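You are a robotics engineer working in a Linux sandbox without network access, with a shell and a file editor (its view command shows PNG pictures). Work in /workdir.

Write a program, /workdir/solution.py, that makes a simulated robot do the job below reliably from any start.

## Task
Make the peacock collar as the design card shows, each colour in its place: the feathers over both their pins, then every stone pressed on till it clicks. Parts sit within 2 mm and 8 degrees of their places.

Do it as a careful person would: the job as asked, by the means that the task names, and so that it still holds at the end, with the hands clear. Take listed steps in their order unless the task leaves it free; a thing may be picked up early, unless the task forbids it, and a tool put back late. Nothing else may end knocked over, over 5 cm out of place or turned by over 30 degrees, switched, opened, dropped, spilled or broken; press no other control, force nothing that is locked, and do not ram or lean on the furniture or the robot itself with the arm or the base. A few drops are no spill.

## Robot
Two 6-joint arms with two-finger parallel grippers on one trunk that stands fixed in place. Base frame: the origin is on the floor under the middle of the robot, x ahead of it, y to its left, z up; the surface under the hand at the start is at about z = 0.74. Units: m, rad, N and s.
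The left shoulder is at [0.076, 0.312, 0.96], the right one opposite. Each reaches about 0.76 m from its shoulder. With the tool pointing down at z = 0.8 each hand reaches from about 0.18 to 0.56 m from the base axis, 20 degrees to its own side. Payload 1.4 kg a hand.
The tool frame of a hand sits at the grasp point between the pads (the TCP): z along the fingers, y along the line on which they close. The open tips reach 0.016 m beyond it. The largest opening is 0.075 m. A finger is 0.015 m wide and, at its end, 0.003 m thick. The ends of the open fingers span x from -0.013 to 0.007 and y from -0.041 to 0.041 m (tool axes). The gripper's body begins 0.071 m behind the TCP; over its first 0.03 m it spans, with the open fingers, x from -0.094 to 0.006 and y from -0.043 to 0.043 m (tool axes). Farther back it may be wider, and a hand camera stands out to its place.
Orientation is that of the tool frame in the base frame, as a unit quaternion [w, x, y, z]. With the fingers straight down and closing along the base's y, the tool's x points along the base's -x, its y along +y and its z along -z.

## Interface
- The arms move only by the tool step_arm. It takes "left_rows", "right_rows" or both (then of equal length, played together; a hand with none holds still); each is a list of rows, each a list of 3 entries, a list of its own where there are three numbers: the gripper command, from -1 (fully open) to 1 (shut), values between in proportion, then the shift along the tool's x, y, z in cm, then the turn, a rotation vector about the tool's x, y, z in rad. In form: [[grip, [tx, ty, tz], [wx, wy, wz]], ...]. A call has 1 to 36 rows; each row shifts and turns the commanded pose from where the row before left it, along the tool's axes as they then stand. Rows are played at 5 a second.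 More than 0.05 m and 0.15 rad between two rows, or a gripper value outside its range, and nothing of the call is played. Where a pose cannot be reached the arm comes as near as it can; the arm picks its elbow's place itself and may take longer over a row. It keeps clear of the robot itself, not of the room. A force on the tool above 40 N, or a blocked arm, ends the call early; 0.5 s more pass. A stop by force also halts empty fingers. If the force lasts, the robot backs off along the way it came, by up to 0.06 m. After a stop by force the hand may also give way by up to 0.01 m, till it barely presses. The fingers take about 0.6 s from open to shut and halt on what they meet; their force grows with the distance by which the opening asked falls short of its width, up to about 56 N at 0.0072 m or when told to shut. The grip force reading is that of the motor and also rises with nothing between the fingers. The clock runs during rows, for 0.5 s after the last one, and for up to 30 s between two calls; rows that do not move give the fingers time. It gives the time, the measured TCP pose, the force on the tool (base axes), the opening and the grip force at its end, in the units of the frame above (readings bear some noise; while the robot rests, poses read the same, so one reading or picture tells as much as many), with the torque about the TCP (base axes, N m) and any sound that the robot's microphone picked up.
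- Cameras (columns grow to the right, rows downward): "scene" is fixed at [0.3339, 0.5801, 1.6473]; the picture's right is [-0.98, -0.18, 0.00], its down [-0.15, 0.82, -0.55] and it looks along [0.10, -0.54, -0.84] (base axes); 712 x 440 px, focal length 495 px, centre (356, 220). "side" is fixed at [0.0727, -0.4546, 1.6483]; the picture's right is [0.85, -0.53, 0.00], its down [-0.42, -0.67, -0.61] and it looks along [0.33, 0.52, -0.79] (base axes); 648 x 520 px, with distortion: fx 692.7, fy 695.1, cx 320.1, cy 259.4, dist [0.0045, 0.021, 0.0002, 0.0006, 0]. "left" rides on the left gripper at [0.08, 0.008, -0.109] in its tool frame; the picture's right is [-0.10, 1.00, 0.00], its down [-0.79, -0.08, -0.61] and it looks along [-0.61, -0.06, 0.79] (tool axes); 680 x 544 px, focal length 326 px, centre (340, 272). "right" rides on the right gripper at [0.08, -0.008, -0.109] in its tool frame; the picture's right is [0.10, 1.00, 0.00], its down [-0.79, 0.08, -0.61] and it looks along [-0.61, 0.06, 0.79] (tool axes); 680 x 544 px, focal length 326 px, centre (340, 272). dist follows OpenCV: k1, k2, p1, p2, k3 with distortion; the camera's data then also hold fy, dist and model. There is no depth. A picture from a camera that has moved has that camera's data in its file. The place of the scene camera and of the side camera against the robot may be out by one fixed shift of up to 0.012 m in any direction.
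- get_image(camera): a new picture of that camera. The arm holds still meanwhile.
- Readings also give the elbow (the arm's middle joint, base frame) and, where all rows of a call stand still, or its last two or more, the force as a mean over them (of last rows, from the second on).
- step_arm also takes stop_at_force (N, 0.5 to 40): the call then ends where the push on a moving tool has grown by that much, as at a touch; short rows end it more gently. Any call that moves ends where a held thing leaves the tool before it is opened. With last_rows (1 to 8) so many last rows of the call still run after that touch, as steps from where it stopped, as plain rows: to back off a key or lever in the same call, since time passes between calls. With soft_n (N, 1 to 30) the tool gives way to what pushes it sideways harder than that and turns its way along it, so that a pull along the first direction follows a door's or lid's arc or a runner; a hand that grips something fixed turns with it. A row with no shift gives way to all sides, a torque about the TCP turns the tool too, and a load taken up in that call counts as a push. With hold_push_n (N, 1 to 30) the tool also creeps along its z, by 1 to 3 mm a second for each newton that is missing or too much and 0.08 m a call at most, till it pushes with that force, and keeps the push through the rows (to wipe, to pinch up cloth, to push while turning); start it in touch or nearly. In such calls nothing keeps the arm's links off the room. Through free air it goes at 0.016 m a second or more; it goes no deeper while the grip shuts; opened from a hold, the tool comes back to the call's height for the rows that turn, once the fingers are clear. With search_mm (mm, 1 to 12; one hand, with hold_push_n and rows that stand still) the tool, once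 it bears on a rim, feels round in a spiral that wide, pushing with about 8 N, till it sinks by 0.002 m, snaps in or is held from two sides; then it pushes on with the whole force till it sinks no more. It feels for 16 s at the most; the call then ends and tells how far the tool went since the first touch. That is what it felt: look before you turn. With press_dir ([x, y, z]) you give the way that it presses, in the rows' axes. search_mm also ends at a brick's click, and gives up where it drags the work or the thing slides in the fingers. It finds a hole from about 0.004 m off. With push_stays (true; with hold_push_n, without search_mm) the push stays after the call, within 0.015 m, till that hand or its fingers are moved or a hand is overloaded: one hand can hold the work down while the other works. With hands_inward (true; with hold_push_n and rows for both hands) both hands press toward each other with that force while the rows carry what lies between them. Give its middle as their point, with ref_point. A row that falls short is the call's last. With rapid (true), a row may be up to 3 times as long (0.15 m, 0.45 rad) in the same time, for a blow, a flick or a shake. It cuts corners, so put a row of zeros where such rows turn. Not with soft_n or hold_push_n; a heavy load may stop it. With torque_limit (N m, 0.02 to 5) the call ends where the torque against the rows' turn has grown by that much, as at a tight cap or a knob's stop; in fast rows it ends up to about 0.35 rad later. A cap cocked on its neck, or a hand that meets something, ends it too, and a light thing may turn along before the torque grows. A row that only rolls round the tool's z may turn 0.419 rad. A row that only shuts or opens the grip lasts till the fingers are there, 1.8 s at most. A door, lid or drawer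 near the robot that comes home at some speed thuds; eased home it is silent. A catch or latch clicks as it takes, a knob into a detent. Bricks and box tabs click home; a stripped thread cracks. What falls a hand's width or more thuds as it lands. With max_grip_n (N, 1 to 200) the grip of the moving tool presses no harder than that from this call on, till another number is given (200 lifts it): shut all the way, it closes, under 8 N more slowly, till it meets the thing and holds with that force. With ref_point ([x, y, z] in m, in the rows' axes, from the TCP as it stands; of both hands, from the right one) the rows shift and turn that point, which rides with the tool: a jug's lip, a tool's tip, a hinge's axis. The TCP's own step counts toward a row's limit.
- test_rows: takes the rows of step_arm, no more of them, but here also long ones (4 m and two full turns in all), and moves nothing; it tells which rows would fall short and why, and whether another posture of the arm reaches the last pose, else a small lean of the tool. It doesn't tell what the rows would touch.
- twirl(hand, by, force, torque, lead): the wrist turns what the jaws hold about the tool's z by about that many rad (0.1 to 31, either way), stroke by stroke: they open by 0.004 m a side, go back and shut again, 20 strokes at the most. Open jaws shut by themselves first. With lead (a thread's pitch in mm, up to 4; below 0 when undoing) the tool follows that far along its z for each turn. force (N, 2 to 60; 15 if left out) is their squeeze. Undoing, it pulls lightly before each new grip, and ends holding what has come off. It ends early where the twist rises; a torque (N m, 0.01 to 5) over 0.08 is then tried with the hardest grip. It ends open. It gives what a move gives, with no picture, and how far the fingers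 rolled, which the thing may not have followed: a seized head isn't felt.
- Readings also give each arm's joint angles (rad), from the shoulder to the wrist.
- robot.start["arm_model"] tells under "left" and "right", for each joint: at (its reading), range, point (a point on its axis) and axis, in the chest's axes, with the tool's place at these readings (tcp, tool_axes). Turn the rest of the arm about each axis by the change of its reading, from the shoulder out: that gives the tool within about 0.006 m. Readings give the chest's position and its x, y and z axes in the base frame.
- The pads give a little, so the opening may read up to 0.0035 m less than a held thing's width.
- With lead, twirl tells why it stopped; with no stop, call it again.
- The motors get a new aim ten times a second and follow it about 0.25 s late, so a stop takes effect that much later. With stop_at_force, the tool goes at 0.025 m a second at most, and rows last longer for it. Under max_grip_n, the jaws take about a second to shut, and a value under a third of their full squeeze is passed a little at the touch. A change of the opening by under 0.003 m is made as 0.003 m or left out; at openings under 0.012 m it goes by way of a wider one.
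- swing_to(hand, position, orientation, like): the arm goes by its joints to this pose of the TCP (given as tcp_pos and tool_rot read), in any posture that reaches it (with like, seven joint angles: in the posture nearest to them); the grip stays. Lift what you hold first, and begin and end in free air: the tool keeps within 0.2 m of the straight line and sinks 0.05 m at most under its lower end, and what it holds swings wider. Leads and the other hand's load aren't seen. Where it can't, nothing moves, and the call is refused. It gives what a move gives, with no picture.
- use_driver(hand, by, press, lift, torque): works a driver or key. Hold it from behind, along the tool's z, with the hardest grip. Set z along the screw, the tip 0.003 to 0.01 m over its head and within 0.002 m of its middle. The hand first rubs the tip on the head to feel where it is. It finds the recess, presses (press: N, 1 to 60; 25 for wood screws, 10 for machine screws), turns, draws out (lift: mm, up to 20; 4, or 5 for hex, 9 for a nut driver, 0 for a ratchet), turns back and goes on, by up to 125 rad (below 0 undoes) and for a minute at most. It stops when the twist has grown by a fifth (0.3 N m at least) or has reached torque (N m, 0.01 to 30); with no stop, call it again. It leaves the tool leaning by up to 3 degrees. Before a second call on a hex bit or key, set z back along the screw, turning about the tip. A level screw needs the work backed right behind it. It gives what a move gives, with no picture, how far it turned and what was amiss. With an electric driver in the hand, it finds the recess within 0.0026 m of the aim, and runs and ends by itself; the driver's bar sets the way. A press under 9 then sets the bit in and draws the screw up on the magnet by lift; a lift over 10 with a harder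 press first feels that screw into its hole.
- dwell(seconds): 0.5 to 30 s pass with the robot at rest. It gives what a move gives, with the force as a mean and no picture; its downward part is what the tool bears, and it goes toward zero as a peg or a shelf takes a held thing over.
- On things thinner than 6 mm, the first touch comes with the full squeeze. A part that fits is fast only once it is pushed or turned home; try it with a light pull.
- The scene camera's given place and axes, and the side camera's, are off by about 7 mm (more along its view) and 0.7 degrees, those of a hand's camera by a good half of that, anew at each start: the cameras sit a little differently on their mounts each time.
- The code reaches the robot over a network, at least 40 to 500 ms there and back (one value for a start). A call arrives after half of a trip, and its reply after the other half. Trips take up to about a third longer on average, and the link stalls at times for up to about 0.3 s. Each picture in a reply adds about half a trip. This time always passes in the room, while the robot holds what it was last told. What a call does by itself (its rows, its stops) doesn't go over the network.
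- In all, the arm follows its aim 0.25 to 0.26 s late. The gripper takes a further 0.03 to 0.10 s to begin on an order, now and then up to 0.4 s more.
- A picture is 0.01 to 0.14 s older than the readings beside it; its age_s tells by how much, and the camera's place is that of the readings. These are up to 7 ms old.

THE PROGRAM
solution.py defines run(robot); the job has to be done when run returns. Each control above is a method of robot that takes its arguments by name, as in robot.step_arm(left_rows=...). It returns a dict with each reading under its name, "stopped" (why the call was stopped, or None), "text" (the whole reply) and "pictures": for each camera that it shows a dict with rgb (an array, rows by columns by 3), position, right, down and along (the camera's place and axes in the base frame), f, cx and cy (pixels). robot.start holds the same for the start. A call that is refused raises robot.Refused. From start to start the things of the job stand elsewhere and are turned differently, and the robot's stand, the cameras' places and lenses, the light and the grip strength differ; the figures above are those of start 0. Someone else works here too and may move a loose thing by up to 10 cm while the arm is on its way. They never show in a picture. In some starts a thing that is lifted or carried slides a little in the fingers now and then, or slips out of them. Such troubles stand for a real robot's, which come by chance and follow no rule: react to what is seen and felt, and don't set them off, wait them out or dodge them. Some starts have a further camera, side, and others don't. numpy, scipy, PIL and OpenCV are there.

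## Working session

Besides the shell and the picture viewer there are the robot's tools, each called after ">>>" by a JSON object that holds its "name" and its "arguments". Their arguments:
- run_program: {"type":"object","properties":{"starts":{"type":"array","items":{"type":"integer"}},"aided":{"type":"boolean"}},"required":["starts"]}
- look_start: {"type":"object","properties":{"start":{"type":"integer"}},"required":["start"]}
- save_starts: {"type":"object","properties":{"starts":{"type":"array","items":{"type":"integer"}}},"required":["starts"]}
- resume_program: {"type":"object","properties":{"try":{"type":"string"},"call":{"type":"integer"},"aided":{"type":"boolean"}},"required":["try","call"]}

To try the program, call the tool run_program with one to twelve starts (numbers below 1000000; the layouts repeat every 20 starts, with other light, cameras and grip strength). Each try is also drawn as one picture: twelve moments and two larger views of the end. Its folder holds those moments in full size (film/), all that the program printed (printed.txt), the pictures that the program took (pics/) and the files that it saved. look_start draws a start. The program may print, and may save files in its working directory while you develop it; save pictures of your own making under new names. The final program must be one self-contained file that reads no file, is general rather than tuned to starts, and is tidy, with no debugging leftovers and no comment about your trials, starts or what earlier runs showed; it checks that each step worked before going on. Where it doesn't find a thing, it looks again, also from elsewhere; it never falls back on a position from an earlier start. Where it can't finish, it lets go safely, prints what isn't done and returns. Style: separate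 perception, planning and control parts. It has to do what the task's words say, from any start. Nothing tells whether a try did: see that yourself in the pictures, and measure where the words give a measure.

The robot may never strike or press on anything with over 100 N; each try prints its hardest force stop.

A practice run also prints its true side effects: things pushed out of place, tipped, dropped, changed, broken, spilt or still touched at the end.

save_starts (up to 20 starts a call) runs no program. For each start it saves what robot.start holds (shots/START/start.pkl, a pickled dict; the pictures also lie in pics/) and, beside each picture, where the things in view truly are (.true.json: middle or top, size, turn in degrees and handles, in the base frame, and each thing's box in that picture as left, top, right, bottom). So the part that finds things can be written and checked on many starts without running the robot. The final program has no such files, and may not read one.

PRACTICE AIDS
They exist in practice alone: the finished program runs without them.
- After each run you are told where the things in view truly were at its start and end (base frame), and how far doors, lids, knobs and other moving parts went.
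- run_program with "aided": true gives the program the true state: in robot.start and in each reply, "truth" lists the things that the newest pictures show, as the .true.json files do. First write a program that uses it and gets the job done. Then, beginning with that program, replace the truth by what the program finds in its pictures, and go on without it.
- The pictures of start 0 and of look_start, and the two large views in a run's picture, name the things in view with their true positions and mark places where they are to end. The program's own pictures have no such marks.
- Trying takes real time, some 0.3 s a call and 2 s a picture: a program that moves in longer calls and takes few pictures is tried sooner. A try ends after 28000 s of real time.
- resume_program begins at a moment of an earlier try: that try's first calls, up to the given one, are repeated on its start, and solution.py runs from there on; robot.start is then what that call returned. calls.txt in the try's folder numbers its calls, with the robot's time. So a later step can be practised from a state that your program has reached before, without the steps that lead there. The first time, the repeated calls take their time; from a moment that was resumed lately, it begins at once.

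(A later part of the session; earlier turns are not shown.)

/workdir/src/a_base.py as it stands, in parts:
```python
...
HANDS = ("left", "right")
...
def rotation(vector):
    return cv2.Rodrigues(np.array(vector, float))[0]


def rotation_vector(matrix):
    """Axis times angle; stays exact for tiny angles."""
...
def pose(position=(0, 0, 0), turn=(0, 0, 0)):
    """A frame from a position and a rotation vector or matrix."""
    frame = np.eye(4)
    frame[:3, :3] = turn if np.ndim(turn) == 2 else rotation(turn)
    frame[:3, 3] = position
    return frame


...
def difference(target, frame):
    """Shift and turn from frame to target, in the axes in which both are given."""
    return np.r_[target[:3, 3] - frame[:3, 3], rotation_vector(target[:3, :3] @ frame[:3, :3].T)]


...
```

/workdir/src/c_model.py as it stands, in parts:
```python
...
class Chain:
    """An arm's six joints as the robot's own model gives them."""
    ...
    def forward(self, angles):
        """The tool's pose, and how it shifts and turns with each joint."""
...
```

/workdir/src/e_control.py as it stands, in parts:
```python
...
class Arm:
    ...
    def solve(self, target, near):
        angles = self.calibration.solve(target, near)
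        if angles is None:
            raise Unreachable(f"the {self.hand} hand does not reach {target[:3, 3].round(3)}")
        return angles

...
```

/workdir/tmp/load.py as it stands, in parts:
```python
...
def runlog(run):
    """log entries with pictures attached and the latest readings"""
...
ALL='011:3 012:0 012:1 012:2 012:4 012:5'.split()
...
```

```bash
cd /workdir; cat src/f_job.py
```

```text
# ======================================================================================
# The job
# ======================================================================================

PRESS_FORCE = 36    # N, the hardest push on a stone
SLOT_TRIES = 6


class GiveUp(Exception):
    pass


class Job:
    def __init__(self, robot):
        self.robot = robot
        self.arms = [Arm(robot, hand) for hand in HANDS]
        self.arm = None         # the arm at work; the other one is parked
        self.slots, self.stock = [], []
        self.held = None        # the kind in the working hand

    # ---- looking ----

    def seated(self):
        return [(slot.kind, slot.place) for slot in self.slots if slot.filled]

    def measure_camera(self, arm):
        """Finds how the hand camera is mounted, from the fingers in its picture."""
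        picture = Picture(self.robot.start["pictures"][arm.hand])
        for _ in range(4):
            tool = arm.chain.forward(arm.angles)[0]
            mount = measure_mount(picture, tool, arm.width)
            if mount is not None:
                arm.calibration = Calibration(arm.chain, mount)
                return
            arm.play([arm.solve_nominal(shifted(tool, (0, 0.06 * arm.side, 0)))])
            picture = arm.snapshot()
        raise GiveUp(f"the {arm.hand} camera does not show its fingers clearly")

    def use(self, arm):
        if self.arm not in (None, arm):
            self.arm.park()
        self.arm = arm

    def view(self, aim, distance, yaw=0.0, pitch=0.1):
        self.arm.move(viewpoint(self.arm.calibration, np.asarray(aim), distance, yaw, pitch), CLEAR_Z)
        return self.arm.look()

    def see_collar(self, picture, rough=False, also=None):
        """The collar's fit, if it is about where it was."""
        collar = self.arm.calibration.collar
        if also:
            picture = copy.copy(picture)
            picture.hidden = picture.covered(
                [outline(picture, also.kind, inverse(picture.camera) @ self.seat(also))], margin=5)
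        fit = fit_collar(picture, inverse(picture.camera) @ collar, self.seated(), rough)
        if fit is None:
            note("  no collar")  # dev
            return None
        change = difference(picture.camera @ fit.seen, collar)
        note("  collar", round(fit.share, 2), fit.count, rel(collar, picture.camera @ fit.seen))  # dev
        limit = 3 if rough else 1
        near = np.linalg.norm(change[:3]) < limit * 8 * MM and np.linalg.norm(change[3:]) < limit * 2 * DEG
        return fit if near else None

    def learn(self, picture, collar=None, parts=()):
        """Corrects the arm's calibration, and with it the picture's pose."""
        calibration = self.arm.calibration
        camera = calibration.collar @ inverse(collar.seen) if collar else picture.camera
        resting = [(kind, fit) for kind, fit in parts
                   if abs((camera @ fit.seen)[2, 3] - calibration.rest_height) < 4 * MM
                   and tilt_of(camera @ fit.seen) < 2 * DEG and fit.seen[2, 3] < 0.4]
        calibration.learn(self.arm.angles, collar, resting)
        picture.camera = self.arm.camera

    def find_collar(self):
        side = self.arm.side
        for x, y in ((0.43, 0), (0.36, 0.06 * side), (0.5, 0), (0.43, -0.08 * side)):
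            picture = self.view((x, y, COLLAR_Z), 0.33, -0.2 * side)
            fit = search_collar(picture, (0.45, 0), (0.2, 0.22), self.seated())
            if fit:
                self.arm.calibration.restart_collar(picture.camera @ fit.seen)
                self.learn(picture, fit)
                note("found collar", self.arm.hand, fit.share, fit.count, rel(np.eye(4), self.arm.calibration.collar))  # dev
                return
        raise GiveUp("the collar is not to be found")

    def calibrate(self):
        """Looks at the collar from several sides."""
        self.find_collar()
        side = self.arm.side
        for aim, distance, yaw, pitch in (((-0.03, 0, 0), 0.25, 0, 0.45),
                                          ((-0.02, 0.04 * side, 0), 0.21, -1.1 * side, 0.1),
                                          ((-0.05, 0, 0), 0.2, 0.1 * side, 0.1)):
            try:
                picture = self.view(apply(self.arm.calibration.collar, aim), distance, yaw, pitch)
            except Unreachable:
                continue
            fit = self.see_collar(picture, rough=True)
            if fit:
                self.learn(picture, fit)
            else:
                self.find_collar()

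    def read_card(self):
        x, y = self.arm.calibration.collar[:2, 3]
        side = self.arm.side
        for ahead, aside, height, pitch in ((-0.05, 0.05, 1.03, 0.9), (-0.09, 0, 1.03, 0.95),
                                            (-0.05, 0.1, 1.07, 0.8), (-0.12, -0.03, 1.0, 1.05)):
            try:
                self.arm.move(pose((x + ahead, y + aside * side, height),
                                   tool_axes(-2.5 * aside * side, pitch)), CLEAR_Z)
            except Unreachable:
                continue
            design = read_design(self.arm.look())
            note("card", design and [str(k) for k in design])  # dev
            if design:
                self.slots = slots_of(design)
                return
        raise GiveUp("the design card cannot be read")

    def note_parts(self, picture, middle, half_size, collar=None):
        """Brings the stock up to date with what lies in this part of the table."""
        calibration = self.arm.calibration
        found = [(kind, fit) for kind, fit in find_parts(picture, middle[:2], half_size)
                 if not self.is_seated(kind, picture.camera @ fit.seen)]
        self.learn(picture, collar, found)
        parts = []
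        for kind, fit in found:
            where = picture.camera @ fit.seen
            note("   ", kind, round(fit.share, 2), fit.count, rel(np.eye(4), where))  # dev
            if abs(where[2, 3] - calibration.rest_height) < 3.5 * MM and not kind.is_feather:
                sight = where[:3, 3] - picture.camera[:3, 3]
                where = pose(where[:3, 3] + sight * (calibration.rest_height - where[2, 3]) / sight[2])
            parts.append(Part(kind, where))
        self.stock = parts + [old for old in self.stock if all(
            np.linalg.norm((old.pose - new.pose)[:2, 3]) > 20 * MM for new in parts)]
        return parts

    def is_seated(self, kind, where):
        return any(slot.filled and slot.kind.name == kind.name and np.linalg.norm(
            (self.arm.calibration.collar @ slot.place - where)[:2, 3]) < 9 * MM for slot in self.slots)

    def survey(self, aim, distance=0.3):
        picture = self.view(aim, distance, pitch=0.15)
        self.note_parts(picture, aim, (0.2, 0.2), self.see_collar(picture, rough=True))

    def survey_side(self):
        for ahead in (0, -0.09):
            self.survey(apply(self.arm.calibration.collar, (ahead, 0.26 * self.arm.side, 0)))

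    # ---- taking a part ----

    def pick(self, part, slot):
        """Takes the part; gives its pose in the tool frame, or None if that failed."""
        arm, calibration, kind = self.arm, self.arm.calibration, part.kind
        arm.opening = kind.width + 18 * MM
        for _ in range(4):
            grasp = plan_grasp(calibration, kind, (part.pose, calibration.collar @ slot.place))
            if grasp is None:
                raise Unreachable(f"the {arm.hand} hand cannot bring the {slot}")
            arm.move(shifted(facing(calibration, kind, part.pose) @ grasp, 0.03 * UP), CLEAR_Z)
            self.stock.remove(part)
            alike = [other for other in self.note_parts(arm.look(), part.pose[:3, 3], (0.12, 0.12))
                     if other.kind == kind]
            if not alike:
                return None
            before = part.pose
            part = min(alike, key=lambda other: np.linalg.norm((other.pose - before)[:2, 3]))
            if np.linalg.norm((part.pose - before)[:3, 3]) < 12 * MM:
                break
        where = facing(calibration, kind, part.pose)
        tolerance = np.array((3.5, 4, 1.3) if kind.is_feather else (2, 3, 1.0)) * MM
        for attempt in range(4):
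            arm.move(where @ grasp, height=0.018)
            picture = arm.look()
            fit = fit_part(picture, kind, inverse(picture.camera) @ where, lying_spread(0.7 * MM))
            if fit is None:
                note("  part gone")  # dev
                arm.lift(0.03)
                return None
            seen = facing(calibration, kind, picture.camera @ fit.seen)
            miss = (inverse(seen) @ arm.tool - grasp)[:3, 3]
            note("  before grip", round(fit.share, 2), fit.count, miss * 1e3, rel(where, seen))  # dev
            where = seen if kind.is_feather else pose(seen[:3, 3], where[:3, :3])
            if np.all(abs(miss) < tolerance * (1 + 0.25 * attempt)):
                break
        else:
            arm.lift(0.03)
            return None
        self.stock.remove(part)
        self.held = kind
        arm.set_fingers(0)
        in_hand = inverse(arm.tool) @ where
        in_hand = pose(in_hand[:3, 3] * (1, 0, 1), inverse(grasp)[:3, :3])
        note("  width", arm.width, arm.reply[f"{arm.hand}_gripper_force"], rel(inverse(grasp), in_hand))  # dev
        if not arm.holds(kind):
            self.let_go()
            return None
        arm.lift(0.028)
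        return in_hand

    def let_go(self):
        arm = self.arm
        arm.relax()
        arm.set_fingers(self.held.width + 8 * MM)
        self.held = None
        arm.lift(0.028)

    # ---- putting it on ----

    def see_held(self, picture, in_hand):
        """The held part's pose in the tool frame, measured anew: it may have slid."""
        kind, mount = self.held, self.arm.calibration.mount
        if not self.arm.holds(kind):
            raise Interrupted("the hand is empty")
        side = (1 * MM, 3 * DEG) if kind.is_feather else (0.2 * MM, 0.01 * DEG)
        fits = [fit_part(picture, kind, inverse(mount) @ in_hand,
                         np.array([slide, side[0], sink, (2 if kind.is_feather else 0.3) * DEG, tip, side[1]]), reaches)
                for slide, sink, tip, reaches in (
                    (2 * MM, 0.6 * MM, 1.5 * DEG, (6, 4, 3, 2, 1.5)),
                    (5 * MM, 4 * MM, 10 * DEG, (16, 13, 10, 8, 6, 4, 3, 2, 1.5)))]
        note("  held", *[f and (float(round(f.share, 2)), f.count, rel(in_hand, mount @ f.seen)) for f in fits])  # dev
        if fits[0] and not (fits[1] and (kind.is_feather or fits[1].share > fits[0].share + 0.15)):
            return mount @ fits[0].seen
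        return mount @ fits[1].seen if fits[1] else in_hand

    def look_past(self, in_hand):
        """Gives a picture with the held part masked, and that part's pose in the tool frame."""
        picture = self.arm.look()
        in_hand = self.see_held(picture, in_hand)
        seen = inverse(self.arm.calibration.mount) @ in_hand
        picture.hidden = picture.covered([outline(picture, self.held, seen)], margin=3)
        return picture, in_hand

    def seat(self, slot):
        """The slot's pose, as the working arm knows it."""
        return facing(self.arm.calibration, slot.kind, self.arm.calibration.collar @ slot.place)

    def hover(self, slot, in_hand):
        """Brings the held part over its stud and measures both there."""
        arm = self.arm
        for _ in range(3):
            target = shifted(self.seat(slot), (slot.stud + 7 * MM) * UP) @ inverse(in_hand)
            arm.move(target, CARRY_Z + target[2, 3] - (target @ in_hand)[2, 3])
            picture, in_hand = self.look_past(in_hand)
            fit = self.see_collar(picture) or self.see_collar(picture, rough=True)
            if fit:
                self.learn(picture, fit)
                return in_hand
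            self.find_collar()
        raise GiveUp("the collar is not clear to see")

    def place(self, slot, in_hand):
        """Puts the held part over its stud, and presses a stone on; gives whether that worked."""
        arm, kind = self.arm, slot.kind
        in_hand = self.hover(slot, in_hand)
        lead = np.zeros(3)
        probes = np.array([(0, 0), (0, 0), (0, 0), (-1, 0), (1, 0), (0, 1), (0, -1), (-2, 0), (2, 0), (0, 0)])
        for probe in probes * MM:
            seat = self.seat(slot)
            target = seat @ pose((*probe, -1.5 * MM)) @ inverse(in_hand)
            arm.clicked = False
            arm.move(shifted(target, lead), height=slot.stud + 8 * MM, touching=True)
            picture, in_hand = self.look_past(in_hand)
            fit = self.see_collar(picture)
            if fit is None:
                arm.lift(0.02)
                in_hand = self.hover(slot, in_hand)
                continue
            tool = arm.calibration.collar @ inverse(arm.calibration.mount @ fit.seen)
            off = inverse(seat) @ tool @ in_hand
            note("  PART-SLOT", rel(np.eye(4), off), "probe", probe * 1e3, "lead", lead * 1e3)  # dev
            keep(off=off, kind=str(kind), slot=slot.name)  # dev
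            if kind.is_feather:
                ends = apply(off, [(0, 0, 0), (HOLE_SPACING, 0, 0)])
                if ends[:, 2].max() < 3 * MM and np.linalg.norm(ends[0, :2]) < 2.5 * MM:
                    self.let_go()
                    return True
            elif off[2, 3] < 3.2 * MM and np.linalg.norm(off[:2, 3]) < 3 * MM:
                clicked = arm.press(PRESS_FORCE)
                self.let_go()
                return clicked or self.press_from_above(slot)
            lead += 0.5 * (target - tool)[:3, 3] * (1, 1, 0)
        raise GiveUp(f"the {slot} does not go on")

    def sits(self, picture, slot):
        """Whether the picture shows the slot's part in its place."""
        seat = self.seat(slot)
        fit = self.see_collar(picture, also=slot)
        camera = self.arm.calibration.collar @ inverse(fit.seen) if fit else picture.camera
        return self.sits_in(picture, camera, slot, seat)

    def sits_in(self, picture, camera, slot, seat):
        stones = [outline(picture, other.kind, inverse(camera) @ self.seat(other))
                  for other in self.slots if other.filled and not other.kind.is_feather]
        feather = slot.kind.is_feather
        spread = lying_spread(3 * MM, 5 * DEG) if feather else lying_spread(0.3 * MM)
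        fit = fit_part(picture, slot.kind, inverse(camera) @ seat, spread, (5, 4, 3, 2, 1.5),
                       picture.covered(stones) if feather else None)
        if fit is None:
            note("  sits?", slot, None)  # dev
            return False
        off = inverse(seat) @ camera @ fit.seen
        note("  sits?", slot, round(fit.share, 2), fit.count, rel(np.eye(4), off))  # dev
        ends = apply(off, [(0, 0, 0), (HOLE_SPACING * feather, 0, 0)]) - [(0, 0, 0), (HOLE_SPACING * feather, 0, 0)]
        return bool(np.all(abs(ends) < 2.5 * MM) and tilt_of(off) < 4 * DEG)

    def press_from_above(self, slot):
        """Presses a stone that sits on its stud with the shut fingers' ends."""
        arm = self.arm
        for _ in range(2):
            if not self.sits(arm.look(), slot):
                return False
            grasp = plan_grasp(arm.calibration, slot.kind, [self.seat(slot)])
            arm.set_fingers(0)
            top = apply(self.seat(slot), (0, 0, STONE_HEIGHT))
            axes = (self.seat(slot) @ grasp)[:3, :3]
            arm.move(pose(top - axes @ (2.5 * MM, 0, FINGER_END), axes), touching=True)
            clicked = arm.press(PRESS_FORCE)
            arm.lift(0.022)
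            arm.set_fingers(0.04)
            if clicked:
                return True
        return False

    # ---- all of it ----

    def transfer(self, part, slot):
        slot.tries += 1
        note("==", self.arm.hand, slot, "try", slot.tries, "from", part.pose[:3, 3] * 1e3)  # dev
        try:
            in_hand = self.pick(part, slot)
            if in_hand is not None and self.place(slot, in_hand):
                slot.filled = self.sits(self.arm.look(), slot)
        except Interrupted as reason:
            note("INTERRUPTED", reason)  # dev
            self.arm.look()  # dev
            if self.held:
                self.let_go()
            self.survey(self.arm.tool[:3, 3] * (1, 1, 0) + REST_Z * UP, 0.24)
        note("   ->", slot.filled)  # dev

    def arm_for(self, part):
        return self.arms[0 if part.pose[1, 3] > self.arm.calibration.collar[1, 3] else 1]

    def fill(self, slots):
        searched = False
        while waiting := [slot for slot in slots if not slot.filled and slot.tries < SLOT_TRIES]:
            pairs = match(waiting, self.stock, self.arm.calibration.collar)
            if pairs:
                slot, part = min(pairs, key=lambda pair: self.arm_for(pair[1]) is not self.arm)
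                self.use(self.arm_for(part))
                self.transfer(part, slot)
                searched = False
            elif searched:
                raise GiveUp(f"no {waiting[0].kind} is to be found")
            else:
                for arm in sorted(self.arms, key=lambda arm: arm is not self.arm):
                    self.use(arm)
                    self.survey_side()
                    self.survey(arm.calibration.collar[:3, 3])
                searched = True

    def inspect(self):
        """Checks from above that all that was put on is still in place."""
        note("== inspect")  # dev
        doubtful = [slot for slot in self.slots if slot.filled]
        for aim, yaw in (((-0.045, 0, 0), 0), ((-0.03, 0.03, 0), -0.5), ((-0.03, -0.03, 0), 0.3)):
            if not doubtful:
                break
            self.arm.opening = FULL_OPENING
            picture = self.view(apply(self.arm.calibration.collar, aim), 0.24, yaw * self.arm.side)
            fit = self.see_collar(picture, rough=True)
            if fit is None:
                self.find_collar()
                continue
            self.learn(picture, fit)
            camera = self.arm.calibration.collar @ inverse(fit.seen)
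            doubtful = [slot for slot in doubtful
                        if not self.sits_in(picture, camera, slot, self.seat(slot))]
        for slot in doubtful:
            slot.filled = False

    def assemble(self):
        for arm in self.arms:
            self.measure_camera(arm)
        self.arms[0].park()
        for arm in self.arms[::-1]:
            self.use(arm)
            self.calibrate()
            if not self.slots:
                self.read_card()
            self.survey_side()
        for name in ("feather", "stone"):
            slots = [slot for slot in self.slots if slot.kind.name == name]
            while any(not slot.filled and slot.tries < SLOT_TRIES for slot in slots):
                self.fill(slots)
                self.inspect()
            if not all(slot.filled for slot in slots):
                return

    def finish(self):
        if self.arm:
            self.arm.park()
        missing = [str(slot) for slot in self.slots if not slot.filled]
        print("The collar is finished." if self.slots and not missing
              else "Not done: " + (", ".join(missing) or "the whole collar"))


def run(robot):
    job = Job(robot)
    try:
        job.assemble()
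    except (GiveUp, Unreachable, Interrupted, robot.Refused) as trouble:
        print(f"Stopped, as {trouble}.")
    job.finish()
```

```bash
cd /workdir; for f in tmp/ed.py tmp/load.py tmp/n.sh tmp/show.py tmp/show2.py tmp/stat.py tmp/replay.py; do echo "#### $f"; cat $f; done; ls runs; ls runs/* | tail -30
```

```text
#### tmp/ed.py
def sub(f,a,b):
    f='/workdir/src/'+[x for x in __import__('os').listdir('/workdir/src') if x.startswith(f)][0]
    s=open(f).read(); assert s.count(a)==1,(f,s.count(a),a); open(f,'w').write(s.replace(a,b))
#### tmp/load.py
import sys,glob,pickle,os;sys.path.insert(0,'/workdir/tmp')
for _f in sorted(glob.glob('/workdir/src/[a-e]_*.py')): exec(compile(open(_f).read(),_f,'exec'))
from plot import panel,grid
np.set_printoptions(suppress=True,linewidth=200,precision=2)
def crop(pic,c,H,S,pts=(),W=None):
    W=W or H;u=np.round(c).astype(int)
    im=cv2.getRectSubPix(np.clip(pic.rgb[:,:,::-1],0,255).astype(np.uint8),(2*W+1,2*H+1),(float(u[0]),float(u[1])))
    im=cv2.resize(im,None,fx=S,fy=S,interpolation=cv2.INTER_CUBIC if S>1 else cv2.INTER_AREA)
    for P,col in pts:
        for p in P: cv2.circle(im,tuple(int(v) for v in np.clip(((p-u+[W,H]+.5)*S-.5).round(),-999,9999)),1,col,-1)
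    return im
import json
def note(*a): pass
def runlog(run):
    """log entries with pictures attached and the latest readings"""
    d=glob.glob(f'/workdir/runs/{run}_*' if ':' not in run else '/workdir/runs/'+run.replace(':','_start'))[0];L=pickle.load(open(d+'/log.pkl','rb'))
    fs=sorted([f for f in glob.glob(d+'/pics/*.png') if not os.path.basename(f).startswith('000_')],key=lambda f:int(os.path.basename(f).split('_')[0]));k=0;last=None
    for i,e in enumerate(L):
        e['n']=i+1
        if e['name']=='get_image':
            e['h']=e['args']['camera'];e['file']=fs[k] if k<len(fs) else None;k+=1;e['last']=last
        elif 'left_tcp_pos' in e['r']: last=e['r']
    return L
def shot(e): return dict(e['pic'][e['h']],rgb=cv2.imread(e['file'])[:,:,::-1])
def rel(a,b):
    d=difference(inverse(a)@b,np.eye(4));return np.r_[d[:3]/MM,d[3:]/DEG]
def database(*names):
    for name in names:
        L=runlog(name)
        for d in pickle.load(open(f'/workdir/tmp/db/{name}.pkl','rb')):
            d['run']=name;d['e']=L[d['n']-1];d['id']=f"{name}/{d['n']}";yield d
def picture_of(d):
    p=Picture(shot(d['e']));p.camera=d['camera'];p.hidden=p.covered(gripper_outlines(p,d['mount'],d['width']));return p
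ALL='011:3 012:0 012:1 012:2 012:4 012:5'.split()
def label(im,t): cv2.putText(im,t,(3,14),0,0.45,(0,255,255),1);return im
def bright(im): return (255*(im/255.)**0.6).astype(np.uint8)
#### tmp/n.sh
#!/bin/bash
# n.sh run start from to [nomove]
f=/workdir/runs/$1_start$2/notes.txt
awk -F'[][]' -v a=${3:-0} -v b=${4:-99999} '{if ($0 ~ /^\[[0-9]+\]/) n=$2} n>=a && n<=b' $f | sed 's/array(//g; s/np.float64//g' | { if [ -n "$5" ]; then grep -v '  move '; else cat; fi; } | cut -c1-190
#### tmp/show.py
exec(open('/workdir/tmp/load.py').read())
# show.py run n1,n2,.. [scale cx cy H W cols]
L=runlog(sys.argv[1]);ns=[int(x) for x in sys.argv[2].split(',')];a=[float(x) for x in sys.argv[3:]]
S,cx,cy,H,W,cols=a+[4,345,235,55,60,3][len(a):]
ims=[]
for n in ns:
    e=L[n-1];im=crop(Picture(shot(e)),(cx if e['h']=='left' else 680-cx,cy),int(H),S,W=int(W));im=(255*(im/255.)**0.75).astype(np.uint8);cv2.putText(im,str(n),(3,16),0,0.6,(0,255,255),2);ims.append(im)
grid(ims,int(cols))
#### tmp/show2.py
exec(open('/workdir/tmp/load.py').read())
# show2.py "run:start/n,n run:start/n" [scale cx cy H W cols]
a=[float(x) for x in sys.argv[2:]]
S,cx,cy,H,W,cols=a+[4,345,235,55,60,3][len(a):]
ims=[]
for g in sys.argv[1].split():
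    r,ns=g.split('/');L=runlog(r)
    for n in map(int,ns.split(',')):
        e=L[n-1];im=crop(Picture(shot(e)),(cx if e['h']=='left' else 680-cx,cy),int(H),S,W=int(W));im=(255*(im/255.)**0.8).astype(np.uint8);cv2.putText(im,f'{r}/{n}',(3,16),0,0.5,(0,255,255),1);ims.append(im)
grid(ims,int(cols))
#### tmp/stat.py
exec(open('/workdir/tmp/load.py').read())
import collections
R=collections.defaultdict(list);cnt=collections.defaultdict(list)
for d in sorted(sum([glob.glob(f'runs/{r}_start*') for r in sys.argv[1:]],[])):
    if not os.path.exists(d+'/log.pkl'): continue
    L=pickle.load(open(d+'/log.pkl','rb'));seq=collections.defaultdict(list)
    for i,e in enumerate(L):
        k=e.get('keep',{})
        if 'off' in k: seq[k['kind'],k['slot']].append((i+1,rel(np.eye(4),k['off'])))
    for (kind,slot),v in seq.items():
        t=('large' if 'large' in kind else kind.split()[-1])+('_band' if 'band' in slot else '')
        cnt[t].append(len(v))
        for n,o in v: R[t,o[2]<3.2].append((d[5:],n,o))
for t,v in cnt.items(): print(t,np.bincount(v))
for (t,ok),v in sorted(R.items()):
    a=np.array([x[2] for x in v]);print(t,ok,len(a),'mean',a.mean(0),'sd',a.std(0))
    if not ok:
        for x in v[:30]: print('     ',*x)
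#### tmp/replay.py
# replay.py run:start -> tmp/db/<run>_<start>.pkl : the arguments of all fits of that run
import sys,pickle,glob,os,cv2,numpy as np
name=sys.argv[1];d='/workdir/runs/'+name.replace(':','_start');start=int(name.split(':')[1])
L=pickle.load(open(d+'/log.pkl','rb'))
fs=sorted([f for f in glob.glob(d+'/pics/*.png') if not os.path.basename(f).startswith('000_')],key=lambda f:int(os.path.basename(f).split('_')[0]))
class R:
    start=pickle.load(open(f'/workdir/shots/{start}/start.pkl','rb'));i=0;k=0
    class Refused(Exception):pass
    def __getattr__(s,n):
        def call(**k):
            e=L[s.i];s.i+=1;assert e['name']==n,(s.i,n,e['name'])
            r=dict(e['r'])
            if n=='get_image': h=k['camera'];r['pictures']={h:dict(e['pic'][h],rgb=cv2.imread(fs[s.k])[:,:,::-1].copy())};s.k+=1
            return r
        return call
os.makedirs('/tmp/rp/'+name,exist_ok=True);os.chdir('/tmp/rp/'+name)
g={'__name__':'sol'};import types;m=types.ModuleType('sol');sys.modules['sol']=m;g=m.__dict__
exec(compile(open(d+'/solution.py').read(),'sol','exec'),g)
robot=R();DB=[];J=[]
init=g['Job'].__init__
def i2(s,r): init(s,r);J.append(s)
g['Job'].__init__=i2
look=g['Arm'].look
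def l2(s):
    p=look(s);j=J[0];t=lambda k:k and (k.name,k.colour,k.large)
    DB.append(dict(n=robot.i,hand=s.hand,camera=p.camera.copy(),mount=s.calibration.mount,width=s.width,collar=s.calibration.collar,held=t(j.held),by=sys._getframe(1).f_code.co_name,
      filled=[i for i,x in enumerate(j.slots) if x.filled],design=[t(x.kind) for x in j.slots],fits=[],collars=[]));return p
g['Arm'].look=l2
fp=g['fit_part']
def f2(picture,kind,guess,spread,*a,**k):
    f=fp(picture,kind,guess,spread,*a,**k)
    DB[-1]['fits'].append(dict(by=sys._getframe(1).f_code.co_name,kind=(kind.name,kind.colour,kind.large),guess=guess,spread=spread,seen=f and f.seen,share=f and f.share));return f
g['fit_part']=f2
fc=g['fit_collar']
def c2(picture,guess,seated,rough=False):
    f=fc(picture,guess,seated,rough);DB[-1]['collars'].append(dict(guess=guess,rough=rough,seen=f and f.seen,share=f and f.share));return f
g['fit_collar']=c2
g['run'](robot)
os.makedirs('/workdir/tmp/db',exist_ok=True);pickle.dump(DB,open('/workdir/tmp/db/'+name+'.pkl','wb'));print(name,robot.i,len(L))
002_start13
003_start13
004_start3
005_start3
006_start3
007_start3
008_start3
009_start3
010_start3
011_start3
012_start0
012_start1
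012_start12
012_start2
012_start4
012_start5

runs/012_start2:
calls.txt
film
film.png
log.pkl
notes.txt
pics
printed.txt
solution.py

runs/012_start4:
calls.txt
film
film.png
log.pkl
notes.txt
pics
printed.txt
solution.py

runs/012_start5:
calls.txt
film
film.png
log.pkl
notes.txt
pics
printed.txt
solution.py
```

```bash
cd /workdir; cat > tmp/t20.py <<'E'
exec(open('/workdir/tmp/load.py').read())
np.set_printoptions(precision=1)
for name in sys.argv[1:]:
    L=runlog(name);st=pickle.load(open(f'shots/{name.split(":")[1]}/start.pkl','rb'))
    for hand in HANDS:
        print(name,hand)
        rows=[]
        for e in L:
            k=e.get('keep',{})
            if k.get('hand')==hand and not k['touching']:
                trail=k['lag']-k['dq']   # command - reading
                rows.append((e['n'],np.sign(k['lag']),trail*1e3))
        # centre of trail by sign in windows
        for a in range(0,len(rows),15):
            w=rows[a:a+15];S=np.array([x[1] for x in w]);T=np.array([x[2] for x in w])
            p=[np.median(T[S[:,j]>0,j]) if (S[:,j]>0).any() else np.nan for j in range(6)]
            m=[np.median(T[S[:,j]<0,j]) if (S[:,j]<0).any() else np.nan for j in range(6)]
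            print(w[0][0],np.array(p),np.array(m))
E
python3 tmp/t20.py 012:4 012:2 011:3 012:1
```

```text
012:4 left
1 [ 6.1 11.8  8.9  nan 11.9  6.8] [  nan -16.6   nan  -7.7   nan   nan]
61 [ 6.3 10.8  1.5  2.9 10.5  9.2] [nan nan nan 0.5 nan nan]
312 [12.2  1.1  1.6  6.7 13.6 13.6] [nan nan 7.2 nan nan nan]
386 [12.   5.3 -2.1  8.8 13.8 13.7] [nan nan nan nan nan nan]
012:4 right
2 [ 3.4 13.9  7.1  nan  8.3  7.6] [  nan -20.7   nan -12.4   nan   nan]
110 [ 2.7 20.4  4.7  nan  9.8  5.3] [  nan   nan   nan -12.5   nan   nan]
174 [ 5.1 17.8 11.   nan  8.9  8.1] [  nan   nan   nan -20.1   nan   nan]
253 [ 7.3 12.4 22.1  nan  8.7  7.4] [  nan   nan   nan -28.6   nan   nan]
012:2 left
1 [ 4.6 14.1  9.8  nan  8.4  5.7] [  nan -17.3   nan -12.5   nan   nan]
65 [ 6.6 11.7 10.4  nan  9.5  8.6] [  nan   nan   nan -12.6   nan   nan]
308 [ 5.2 16.6  6.   nan 10.1  6.9] [  nan  -7.7   nan -13.1   nan   nan]
379 [ 3.9 13.2  8.7  nan  9.9  7.5] [  nan  -6.9   nan -12.8   nan   nan]
427 [ 4.2 12.5 15.2  nan  8.1  9. ] [  nan   nan   nan -14.8   nan   nan]
012:2 right
2 [ 5.2 16.2  6.2  nan 11.8  4.6] [  nan -14.3   nan  -8.3   nan   nan]
120 [ 4.7 16.   8.1  nan  9.7  4.9] [  nan   nan   nan -11.6   nan   nan]
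201 [ 8.  15.9  8.6  nan 11.7  5.6] [  nan  -8.1   nan -10.1   nan   nan]
376 [ 9.3 13.1  5.8  nan 12.9  8.6] [ nan -5.4  nan -7.4  nan  nan]
011:3 left
1 [ 3.3 14.3  6.7  nan  6.7  6.1] [  nan -17.3   nan -12.1   nan   nan]
61 [ 1.8 18.3  6.3  nan  5.9  3. ] [  nan   nan   nan -19.2   nan   nan]
321 [ 3.8 19.7  5.   nan  4.4  5.4] [  nan   nan   nan -16.7   nan   nan]
011:3 right
2 [ 3.3 12.6  9.5  nan  8.7  5.8] [  nan -15.    nan  -9.2   nan   nan]
138 [ 4.9 14.9  8.3  nan  8.7  7.7] [  nan   nan   nan -13.8   nan   nan]
203 [ 0.3 17.7  8.7  nan  7.6  6.5] [  nan   nan   nan -14.3   nan   nan]
012:1 left
1 [ 4.1 16.2  9.1  nan  7.5  5.6] [  nan -20.9   nan -14.1   nan   nan]
67 [ 3.2 17.1  2.4  nan 10.5  6.5] [ nan  nan  nan -7.4  nan  nan]
317 [ 3.  15.   4.1  nan  9.3  7.3] [ nan  nan  nan -9.6  nan  nan]
383 [ 4.7 14.8  7.1  nan 11.8  7. ] [  nan  -6.9   nan -14.9   nan   nan]
446 [ 5.7 21.6  0.4  nan  7.8  7.3] [nan nan nan -9. nan nan]
012:1 right
2 [ 5.9 13.9  8.8  nan 10.3  8.7] [  nan -10.6   nan -11.5   nan   nan]
128 [ 5.1 14.8 10.8  nan  8.4  8.6] [  nan   nan   nan -12.5   nan   nan]
204 [ 6.  12.1 13.9  nan 10.9  7. ] [  nan   nan   nan -13.5   nan   nan]
276 [ 7.9  9.9 14.2  nan 12.   9.7] [  nan  -5.8   nan -10.5   nan   nan]
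457 [ 9.9  8.  12.   nan 11.8 12.1] [ nan  nan  nan -7.8  nan  nan]
```

```bash
cd /workdir; python3 - <<'E'
exec(open('/workdir/tmp/load.py').read())
L=runlog('012:4')
for e in L[100:104]:
    print(e['n'],e['name'],e['r']['text'][:1500]);print()
print(set(k for e in L for k in e['r']))
import collections
print(collections.Counter(e['name'] for e in L))
E
```

```text
101 step_arm time_s: 168.2
left_tcp_pos: [0.2263, 0.4736, 0.9479]
left_tool_rot: [0.056, -0.294, 0.954, 0.02]
left_ft_force: [-0.7, 0.5, 0.6]
left_mean force: [-0.41, 0.11, 0.53]
left_torque: [-0.03, 0.02, 0.02]
left_gripper_width: 0.0746
left_gripper_force: 0.0
left_joint angles: [-0.785, -0.058, 0.0, 1.995, 1.087, 1.553, -0.187]
left_elbow: [0.0639, 0.3031, 1.2239]
right_tcp_pos: [0.2864, -0.0688, 0.7734]
right_tool_rot: [0.035, 0.016, 0.999, 0.0]
right_ft_force: [0.3, -0.3, 0.3]
right_mean force: [-0.08, -0.28, 1.34]
right_torque: [-0.01, 0.02, 0.01]
right_gripper_width: 0.0427
right_gripper_force: 0.1
right_joint angles: [0.726, 0.541, 0.0, 2.009, 0.541, 1.618, 0.759]
right_elbow: [0.1769, -0.196, 1.186]
right joints allow a turn about the tool's z of: [1.222, -2.967]
chest position: [-0.0002, 0.0002, 0.9599]
chest axes: [[1.0, 0.0, 0.0], [0.0, 1.0, 0.0], [0.0, 0.0, 1.0]]

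102 step_arm time_s: 169.7
left_tcp_pos: [0.2263, 0.4736, 0.9479]
left_tool_rot: [0.056, -0.294, 0.954, 0.02]
left_ft_force: [-0.7, 0.4, 0.5]
left_torque: [0.0, -0.01, 0.01]
left_gripper_width: 0.0746
left_gripper_force: 0.0
left_joint angles: [-0.785, -0.058, 0.0, 1.995, 1.087, 1.553, -0.187]
left_elbow: [0.0639, 0.3031, 1.2239]
right_tcp_pos: [0.2848, -0.0688, 0.8008]
right_tool_rot: [0.036, 0.019, 0.999, -0.002]
right_ft_force: [-0.2, -0.1, -0.9]
right_torque: [0.04, -0.02, -0.01]
right_gripper_width: 0.0427
right_gripper_force: 0.1
right_joint angles: [0.733, 0.471, 0.0, 1.984, 0.637, 1.625, 0.77]
right_elbow: [0.1639, -0.2061, 1.1951]
right joints allow a turn about the tool's z of: [1.222, -2.967]
chest position: [-0.0002, 0.0002, 0.9599]
chest axes: [[1.0, 0.0, 0.0], [0.0, 1.0, 0.0], [0.0, 0.0, 1.0]]

103 get_image taken

104 step_arm time_s: 174.7
left_tcp_pos: [0.2263, 0.4736, 0.9479]
left_tool_rot: [0.056, -0.294, 0.954, 0.02]
left_ft_force: [-0.8, 0.0, -0.2]
left_torque: [-0.07, 0.0, -0.02]
left_gripper_width: 0.0746
left_gripper_force: 0.0
left_joint angles: [-0.785, -0.058, 0.0, 1.995, 1.087, 1.553, -0.187]
left_elbow: [0.0639, 0.3031, 1.2239]
right_tcp_pos: [0.4516, -0.3824, 0.8011]
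right_tool_rot: [0.039, 0.042, 0.998, 0.008]
right_ft_force: [0.3, 0.8, 0.4]
right_torque: [0.01, -0.01, 0.0]
right_gripper_width: 0.0458
right_gripper_force: 0.1
right_joint angles: [-0.206, 0.745, 0.0, 1.517, 0.806, 1.543, -0.122]
right_elbow: [0.2549, -0.341, 1.1538]
right joints allow a turn about the tool's z of: [2.269, -1.92]
chest position: [-0.0002, 0.0002, 0.9599]
chest axes: [[1.0, 0.0, 0.0], [0.0, 1.0, 0.0], [0.0, 0.0, 1.0]]

{'truth', 'stopped', 'right_ft_force', 'right_tcp_pos', 'left_elbow', 'left_tool_rot', 'right_gripper_width', 'left_gripper_width', 'text', 'heard', 'chest position', 'left_joint angles', 'left_mean force', 'left_tcp_pos', 'left_ft_force', 'right_joint angles', 'right_mean force', 'right_elbow', 'left_torque', 'right_torque', 'right_gripper_force', "right joints allow a turn about the tool's z of", "left joints allow a turn about the tool's z of", 'right_tool_rot', 'chest axes', 'left_gripper_force', 'taken', 'time_s'}
Counter({'step_arm': 271, 'get_image': 142})
```

```bash
cd /workdir; sed -n 100,108p runs/012_start4/calls.txt | cut -c1-600; cat runs/012_start4/printed.txt | head; python3 - <<'E'
exec(open('/workdir/tmp/load.py').read())
L=runlog('012:4')
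print(L[103]['args'])
print(sum(len(v) for e in L if e['name']=='step_arm' for v in e['args'].values()))
E
```

```text
100 167.2 s step_arm
101 168.2 s step_arm
102 169.7 s step_arm
103 169.9 s get_image
104 174.7 s step_arm
105 174.8 s get_image
106 177.2 s step_arm
107 177.4 s get_image
108 180.0 s step_arm
The collar is finished.
{'right_rows': [[-0.194666666666667, [0.11422523457444433, 0.02345648634835898, -0.8634606220186414], [0.00507695504391447, -0.004188213593653387, 0.003969961913506608]], [-0.194666666666667, [-0.0681858092408727, -0.013031061663076188, -0.9032678207438583], [1.4543946597683897e-05, 1.48131350241583e-05, -1.3115948029548135e-06]], [-0.194666666666667, [-1.3330505936448578, -2.374750444910713, 0.4485581876023548], [-0.020172955529161443, 0.0026544503074863233, -0.0020090262238162747]], [-0.194666666666667, [-1.353878374316586, -2.3927717559335147, 0.08660687533739164], [-0.002326756093548983, -0.0013403040692668217, 0.002927515533381323]], [-0.194666666666667, [-1.3675667181730522, -2.385938941275682, 0.07720882632783477], [-0.00229398650712441, -0.0015149342948129762, 0.002933889363393281]], [-0.194666666666667, [-1.4464408661752026, -2.337940985828653, 0.7114121911658611], [0.004983571828176818, 0.013398814933752203, 0.002670333700708923]], [-0.194666666666667, [-1.398917821732093, -2.387723145099957, 0.062306035778758595], [-0.003375049769413519, -0.0012649050195273988, 0.003060383386143481]], [-0.194666666666667, [-0.83037340071071, -2.556986838591663, -0.055999614083601656], [0.003934242997888142, 0.022704039286415484, 0.003098025987696947]], [-0.194666666666667, [-1.4111043242247878, -2.3380723518883624, 0.033403874484538854], [-0.004966678154015292, -0.0011772265796063696, 0.0031971949949075235]], [-0.194666666666667, [-1.4257003978772498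, -2.3388573160489172, 0.023587288032378417], [-0.004699422313382075, -0.00147555808787085, 0.003185868479141252]], [-0.194666666666667, [-1.4391741440657024, -2.3405902830425456, 0.014226213023993406], [-0.004390221765726742, -0.0017140721942526915, 0.003168955939994404]], [-0.194666666666667, [-1.4514917630545743, -2.342857020641187, 0.0053046982726012715], [-0.004059751626285835, -0.001892391837356747, 0.0031482188508211223]], [-0.194666666666667, [-1.4627320111654907, -2.345304591918451, -0.0032038169293868712], [-0.0037253985738414414, -0.002015104001134649, 0.0031252976159283205]], [-0.194666666666667, [-1.4730511344522579, -2.347665942887611, -0.011335158503489318], [-0.0034002825611197584, -0.0020897757300679166, 0.003101555682261122]], [-0.194666666666667, [-1.4826584223597838, -2.349766102021944, -0.019138033908583374], [-0.00309322090849666, -0.002125416102085193, 0.0030780084788674922]], [-0.194666666666667, [-0.0173424456098914, 0.08552165076560203, 0.5094339790730262], [0.018261836758549452, -0.005196049463935345, 0.005106799149668178]], [-0.194666666666667, [0.11783368411235617, 0.2546059136670553, 0.4965527448438922], [0.016573422851412143, 0.006436224433720851, 0.006152240275897975]], [-0.194666666666667, [0.05039162568127864, -0.007238530405528909, 0.5938917611076455], [1.0089466672734777e-06, -8.86747822853392e-06, -1.9368844811107992e-07]], [-0.194666666666667, [0.05020304787159979, -0.007257833971358041, 0.5937931955871334], [1.0447404069692515e-06, -9.182063942221389e-06, -2.0055980626119931e-07]], [-0.194666666666667, [0.0, 0.0, 0.0], [0.0, 0.0, 0.0]]]}
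1772
```

```bash
cd /workdir; cat > tmp/t21.py <<'E'
exec(open('/workdir/tmp/load.py').read())
np.set_printoptions(precision=2)
def integ(L,hand,F0,mode):
    F=F0.copy();out={}
    for e in L:
        if e['name']=='step_arm' and f'{hand}_rows' in e['args']:
            for g,t,w in e['args'][f'{hand}_rows']:
                t=np.array(t);w=np.array(w)
                if mode=='r3': w=w.round(3)
                if mode=='r4': w=w.round(4)
                if mode=='t1': t=t.round(1)
                if mode=='t2': t=t.round(2)
                if mode=='after': t=rotation(w)@t
                if mode=='half': t=rotation(w/2)@t
                if mode=='euler': w=rotation_vector(Rotation.from_euler('xyz',w).as_matrix())
                if mode=='dropw' and np.linalg.norm(w)<1e-3: w=w*0
                if mode=='dropt' and np.linalg.norm(t)<0.05: t=t*0
                F=F@pose(t/100,w)
        out[e['n']]=F.copy()
    return out
data={}
modes='r3 r4 t1 t2 after half euler dropw dropt'.split()
res={m:[] for m in modes}
for name in ALL:
    L=runlog(name);st=pickle.load(open(f'shots/{name.split(":")[1]}/start.pkl','rb'))
    print(name,[ (e['n'],e['args']['hand']) for e in L if e['name']=='swing_to'])
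    for hand in HANDS:
        ch=Chain(st,hand);F0=ch.forward(ch.start)[0]
        base=integ(L,hand,F0,'')
        ks=[(e['n'],e['keep']) for e in L if e.get('keep',{}).get('hand')==hand and not e['keep']['touching']]
        if len(ks)<20: continue
        S=np.array([np.sign(k['lag']) for n,k in ks]);T=np.array([k['lag']-k['dq'] for n,k in ks])
        ok=np.all(S==[1,1,1,-1,1,1],1)
        for m in modes:
            alt=integ(L,hand,F0,m)
            D=np.array([np.linalg.solve(ch.forward(k['q'])[1],difference(alt[n],base[n])) for n,k in ks])
            res[m].append((T[ok]-T[ok].mean(0),D[ok]-D[ok].mean(0))) if ok.sum()>5 else None
for m in modes:
    T=np.concatenate([a for a,b in res[m]]);D=np.concatenate([b for a,b in res[m]])
    print(m,'sdT',T.std(0)*1e3,'sdD',D.std(0)*1e3,'slope',(T*D).sum(0)/(D*D).sum(0),'corr',(T*D).mean(0)/T.std(0)/D.std(0))
E
python3 tmp/t21.py
```

```text
011:3 []
012:0 []
012:1 []
012:2 []
012:4 []
012:5 []
r3 sdT [2.4  4.51 5.89 4.88 2.37 2.86] sdD [3.17 6.31 9.33 7.79 4.37 4.26] slope [ 0.    0.04 -0.04 -0.08 -0.02  0.06] corr [ 0.    0.05 -0.06 -0.13 -0.04  0.1 ]
r4 sdT [2.4  4.51 5.89 4.88 2.37 2.86] sdD [0.5  0.9  1.31 1.14 0.57 0.55] slope [-0.52  0.24  0.19  0.11 -0.3  -0.94] corr [-0.11  0.05  0.04  0.02 -0.07 -0.18]
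t1 sdT [2.4  4.51 5.89 4.88 2.37 2.86] sdD [31.39 44.9  75.96 40.18  7.26 30.81] slope [-0.01 -0.02  0.    0.01 -0.02 -0.  ] corr [-0.11 -0.16  0.02  0.07 -0.06 -0.05]
t2 sdT [2.4  4.51 5.89 4.88 2.37 2.86] sdD [1.49 2.36 3.37 2.73 0.24 1.48] slope [-0.87 -0.86 -0.77 -0.89 -0.12 -0.71] corr [-0.54 -0.45 -0.44 -0.5  -0.01 -0.37]
after sdT [2.4  4.51 5.89 4.88 2.37 2.86] sdD [320.92 434.59 682.22 322.99  53.23 317.83] slope [-0. -0.  0.  0. -0. -0.] corr [-0.04 -0.03  0.01  0.02 -0.01 -0.06]
half sdT [2.4  4.51 5.89 4.88 2.37 2.86] sdD [160.48 217.34 340.99 161.41  26.63 158.94] slope [-0. -0.  0.  0. -0. -0.] corr [-0.04 -0.03  0.01  0.02 -0.01 -0.07]
euler sdT [2.4  4.51 5.89 4.88 2.37 2.86] sdD [29.72 44.1  64.41 62.19 38.11 25.34] slope [ 0.01  0.01 -0.01 -0.01  0.    0.02] corr [ 0.1   0.07 -0.07 -0.08  0.02  0.15]
dropw sdT [2.4  4.51 5.89 4.88 2.37 2.86] sdD [0.54 0.8  1.33 1.18 0.51 0.48] slope [-0.05  0.19 -0.29 -0.6  -0.25 -0.6 ] corr [-0.01  0.03 -0.06 -0.15 -0.05 -0.1 ]
dropt sdT [2.4  4.51 5.89 4.88 2.37 2.86] sdD [0. 0. 0. 0. 0. 0.] slope [nan nan nan nan nan nan] corr [nan nan nan nan nan nan]/workdir/tmp/t21.py:40: RuntimeWarning: invalid value encountered in divide
  print(m,'sdT',T.std(0)*1e3,'sdD',D.std(0)*1e3,'slope',(T*D).sum(0)/(D*D).sum(0),'corr',(T*D).mean(0)/T.std(0)/D.std(0))
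```

```bash
cd /workdir; cat >> tmp/t21.py <<'E'
print('after t2')
T=np.concatenate([a for a,b in res['t2']])+np.concatenate([b for a,b in res['t2']])
for m in modes[:-1]:
    D=np.concatenate([b for a,b in res[m]])
    print(m,'sdT',T.std(0)*1e3,'slope',(T*D).sum(0)/(D*D).sum(0),'corr',(T*D).mean(0)/T.std(0)/D.std(0))
for a,b in zip(res['t2'],res['r4']):
    T=a[0]+a[1];k=len(T)//3
    print(len(T),'raw drift',(a[0][-k:].mean(0)-a[0][:k].mean(0))*1e3,'rest',(T[-k:].mean(0)-T[:k].mean(0))*1e3)
E
python3 tmp/t21.py 2>&1 | sed -n '/after t2/,$p'
```

```text
after t2
r3 sdT [2.03 4.05 5.34 4.24 2.38 2.69] slope [ 0.    0.08 -0.06 -0.08 -0.02  0.1 ] corr [ 0.    0.12 -0.1  -0.15 -0.04  0.15]
r4 sdT [2.03 4.05 5.34 4.24 2.38 2.69] slope [-0.33  0.56  0.16 -0.03 -0.31 -0.39] corr [-0.08  0.12  0.04 -0.01 -0.07 -0.08]
t1 sdT [2.03 4.05 5.34 4.24 2.38 2.69] slope [-0.   -0.01 -0.   -0.01 -0.01 -0.  ] corr [-0.08 -0.16 -0.02 -0.06 -0.05 -0.01]
t2 sdT [2.03 4.05 5.34 4.24 2.38 2.69] slope [0.13 0.14 0.23 0.11 0.88 0.29] corr [0.1  0.08 0.14 0.07 0.09 0.16]
after sdT [2.03 4.05 5.34 4.24 2.38 2.69] slope [-0. -0. -0. -0. -0. -0.] corr [-0.09 -0.01 -0.17 -0.13 -0.05 -0.09]
half sdT [2.03 4.05 5.34 4.24 2.38 2.69] slope [-0. -0. -0. -0. -0. -0.] corr [-0.09 -0.01 -0.17 -0.13 -0.05 -0.09]
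euler sdT [2.03 4.05 5.34 4.24 2.38 2.69] slope [0.01 0.02 0.01 0.01 0.   0.02] corr [0.15 0.18 0.14 0.15 0.04 0.17]
dropw sdT [2.03 4.05 5.34 4.24 2.38 2.69] slope [-0.25 -0.34 -0.63 -0.55 -0.39 -0.76] corr [-0.07 -0.07 -0.16 -0.15 -0.08 -0.13]
43 raw drift [ 1.99  7.24 -2.45 -5.41 -2.29 -0.2 ] rest [-0.83  0.92 -0.89 -0.55 -2.59 -3.  ]
40 raw drift [-3.21  3.13  0.88 -4.61 -1.13 -1.2 ] rest [-1.46  1.65 -1.11 -1.21 -1.03  0.55]
20 raw drift [ 0.12  4.09 -3.36  1.49  0.17  0.71] rest [ 0.4   2.62 -3.03  2.62  0.21  0.99]
39 raw drift [-0.84 -7.03  6.   -1.28 -2.27 -2.6 ] rest [-0.22 -1.14 -0.02 -1.17 -2.17 -2.  ]
57 raw drift [ 1.9  -2.47 -0.69 -1.65  1.93  2.48] rest [ 1.07 -7.34  4.25 -1.71  1.94  1.63]
58 raw drift [ 1.69 -4.44  3.18  0.17  1.63  0.39] rest [ 0.73 -0.55 -5.08  4.29  1.25 -0.54]
56 raw drift [-0.94  0.94 -0.97 -1.53  1.2   0.91] rest [ 0.95 -0.13 -2.43  1.03  1.64  2.73]
47 raw drift [ 3.43 -1.1  -0.35  1.05  1.4   3.35] rest [ 1.04  0.6  -4.67  3.66  0.8   1.04]
27 raw drift [-0.79 -3.81 -7.43 10.78 -1.52  1.84] rest [-2.22  1.03 -2.04  0.62 -1.67  0.43]
46 raw drift [ 2.27  2.86  8.14 -9.71  0.15  1.84] rest [-0.27 -0.03 -0.25  1.61 -0.03 -0.7 ]
```

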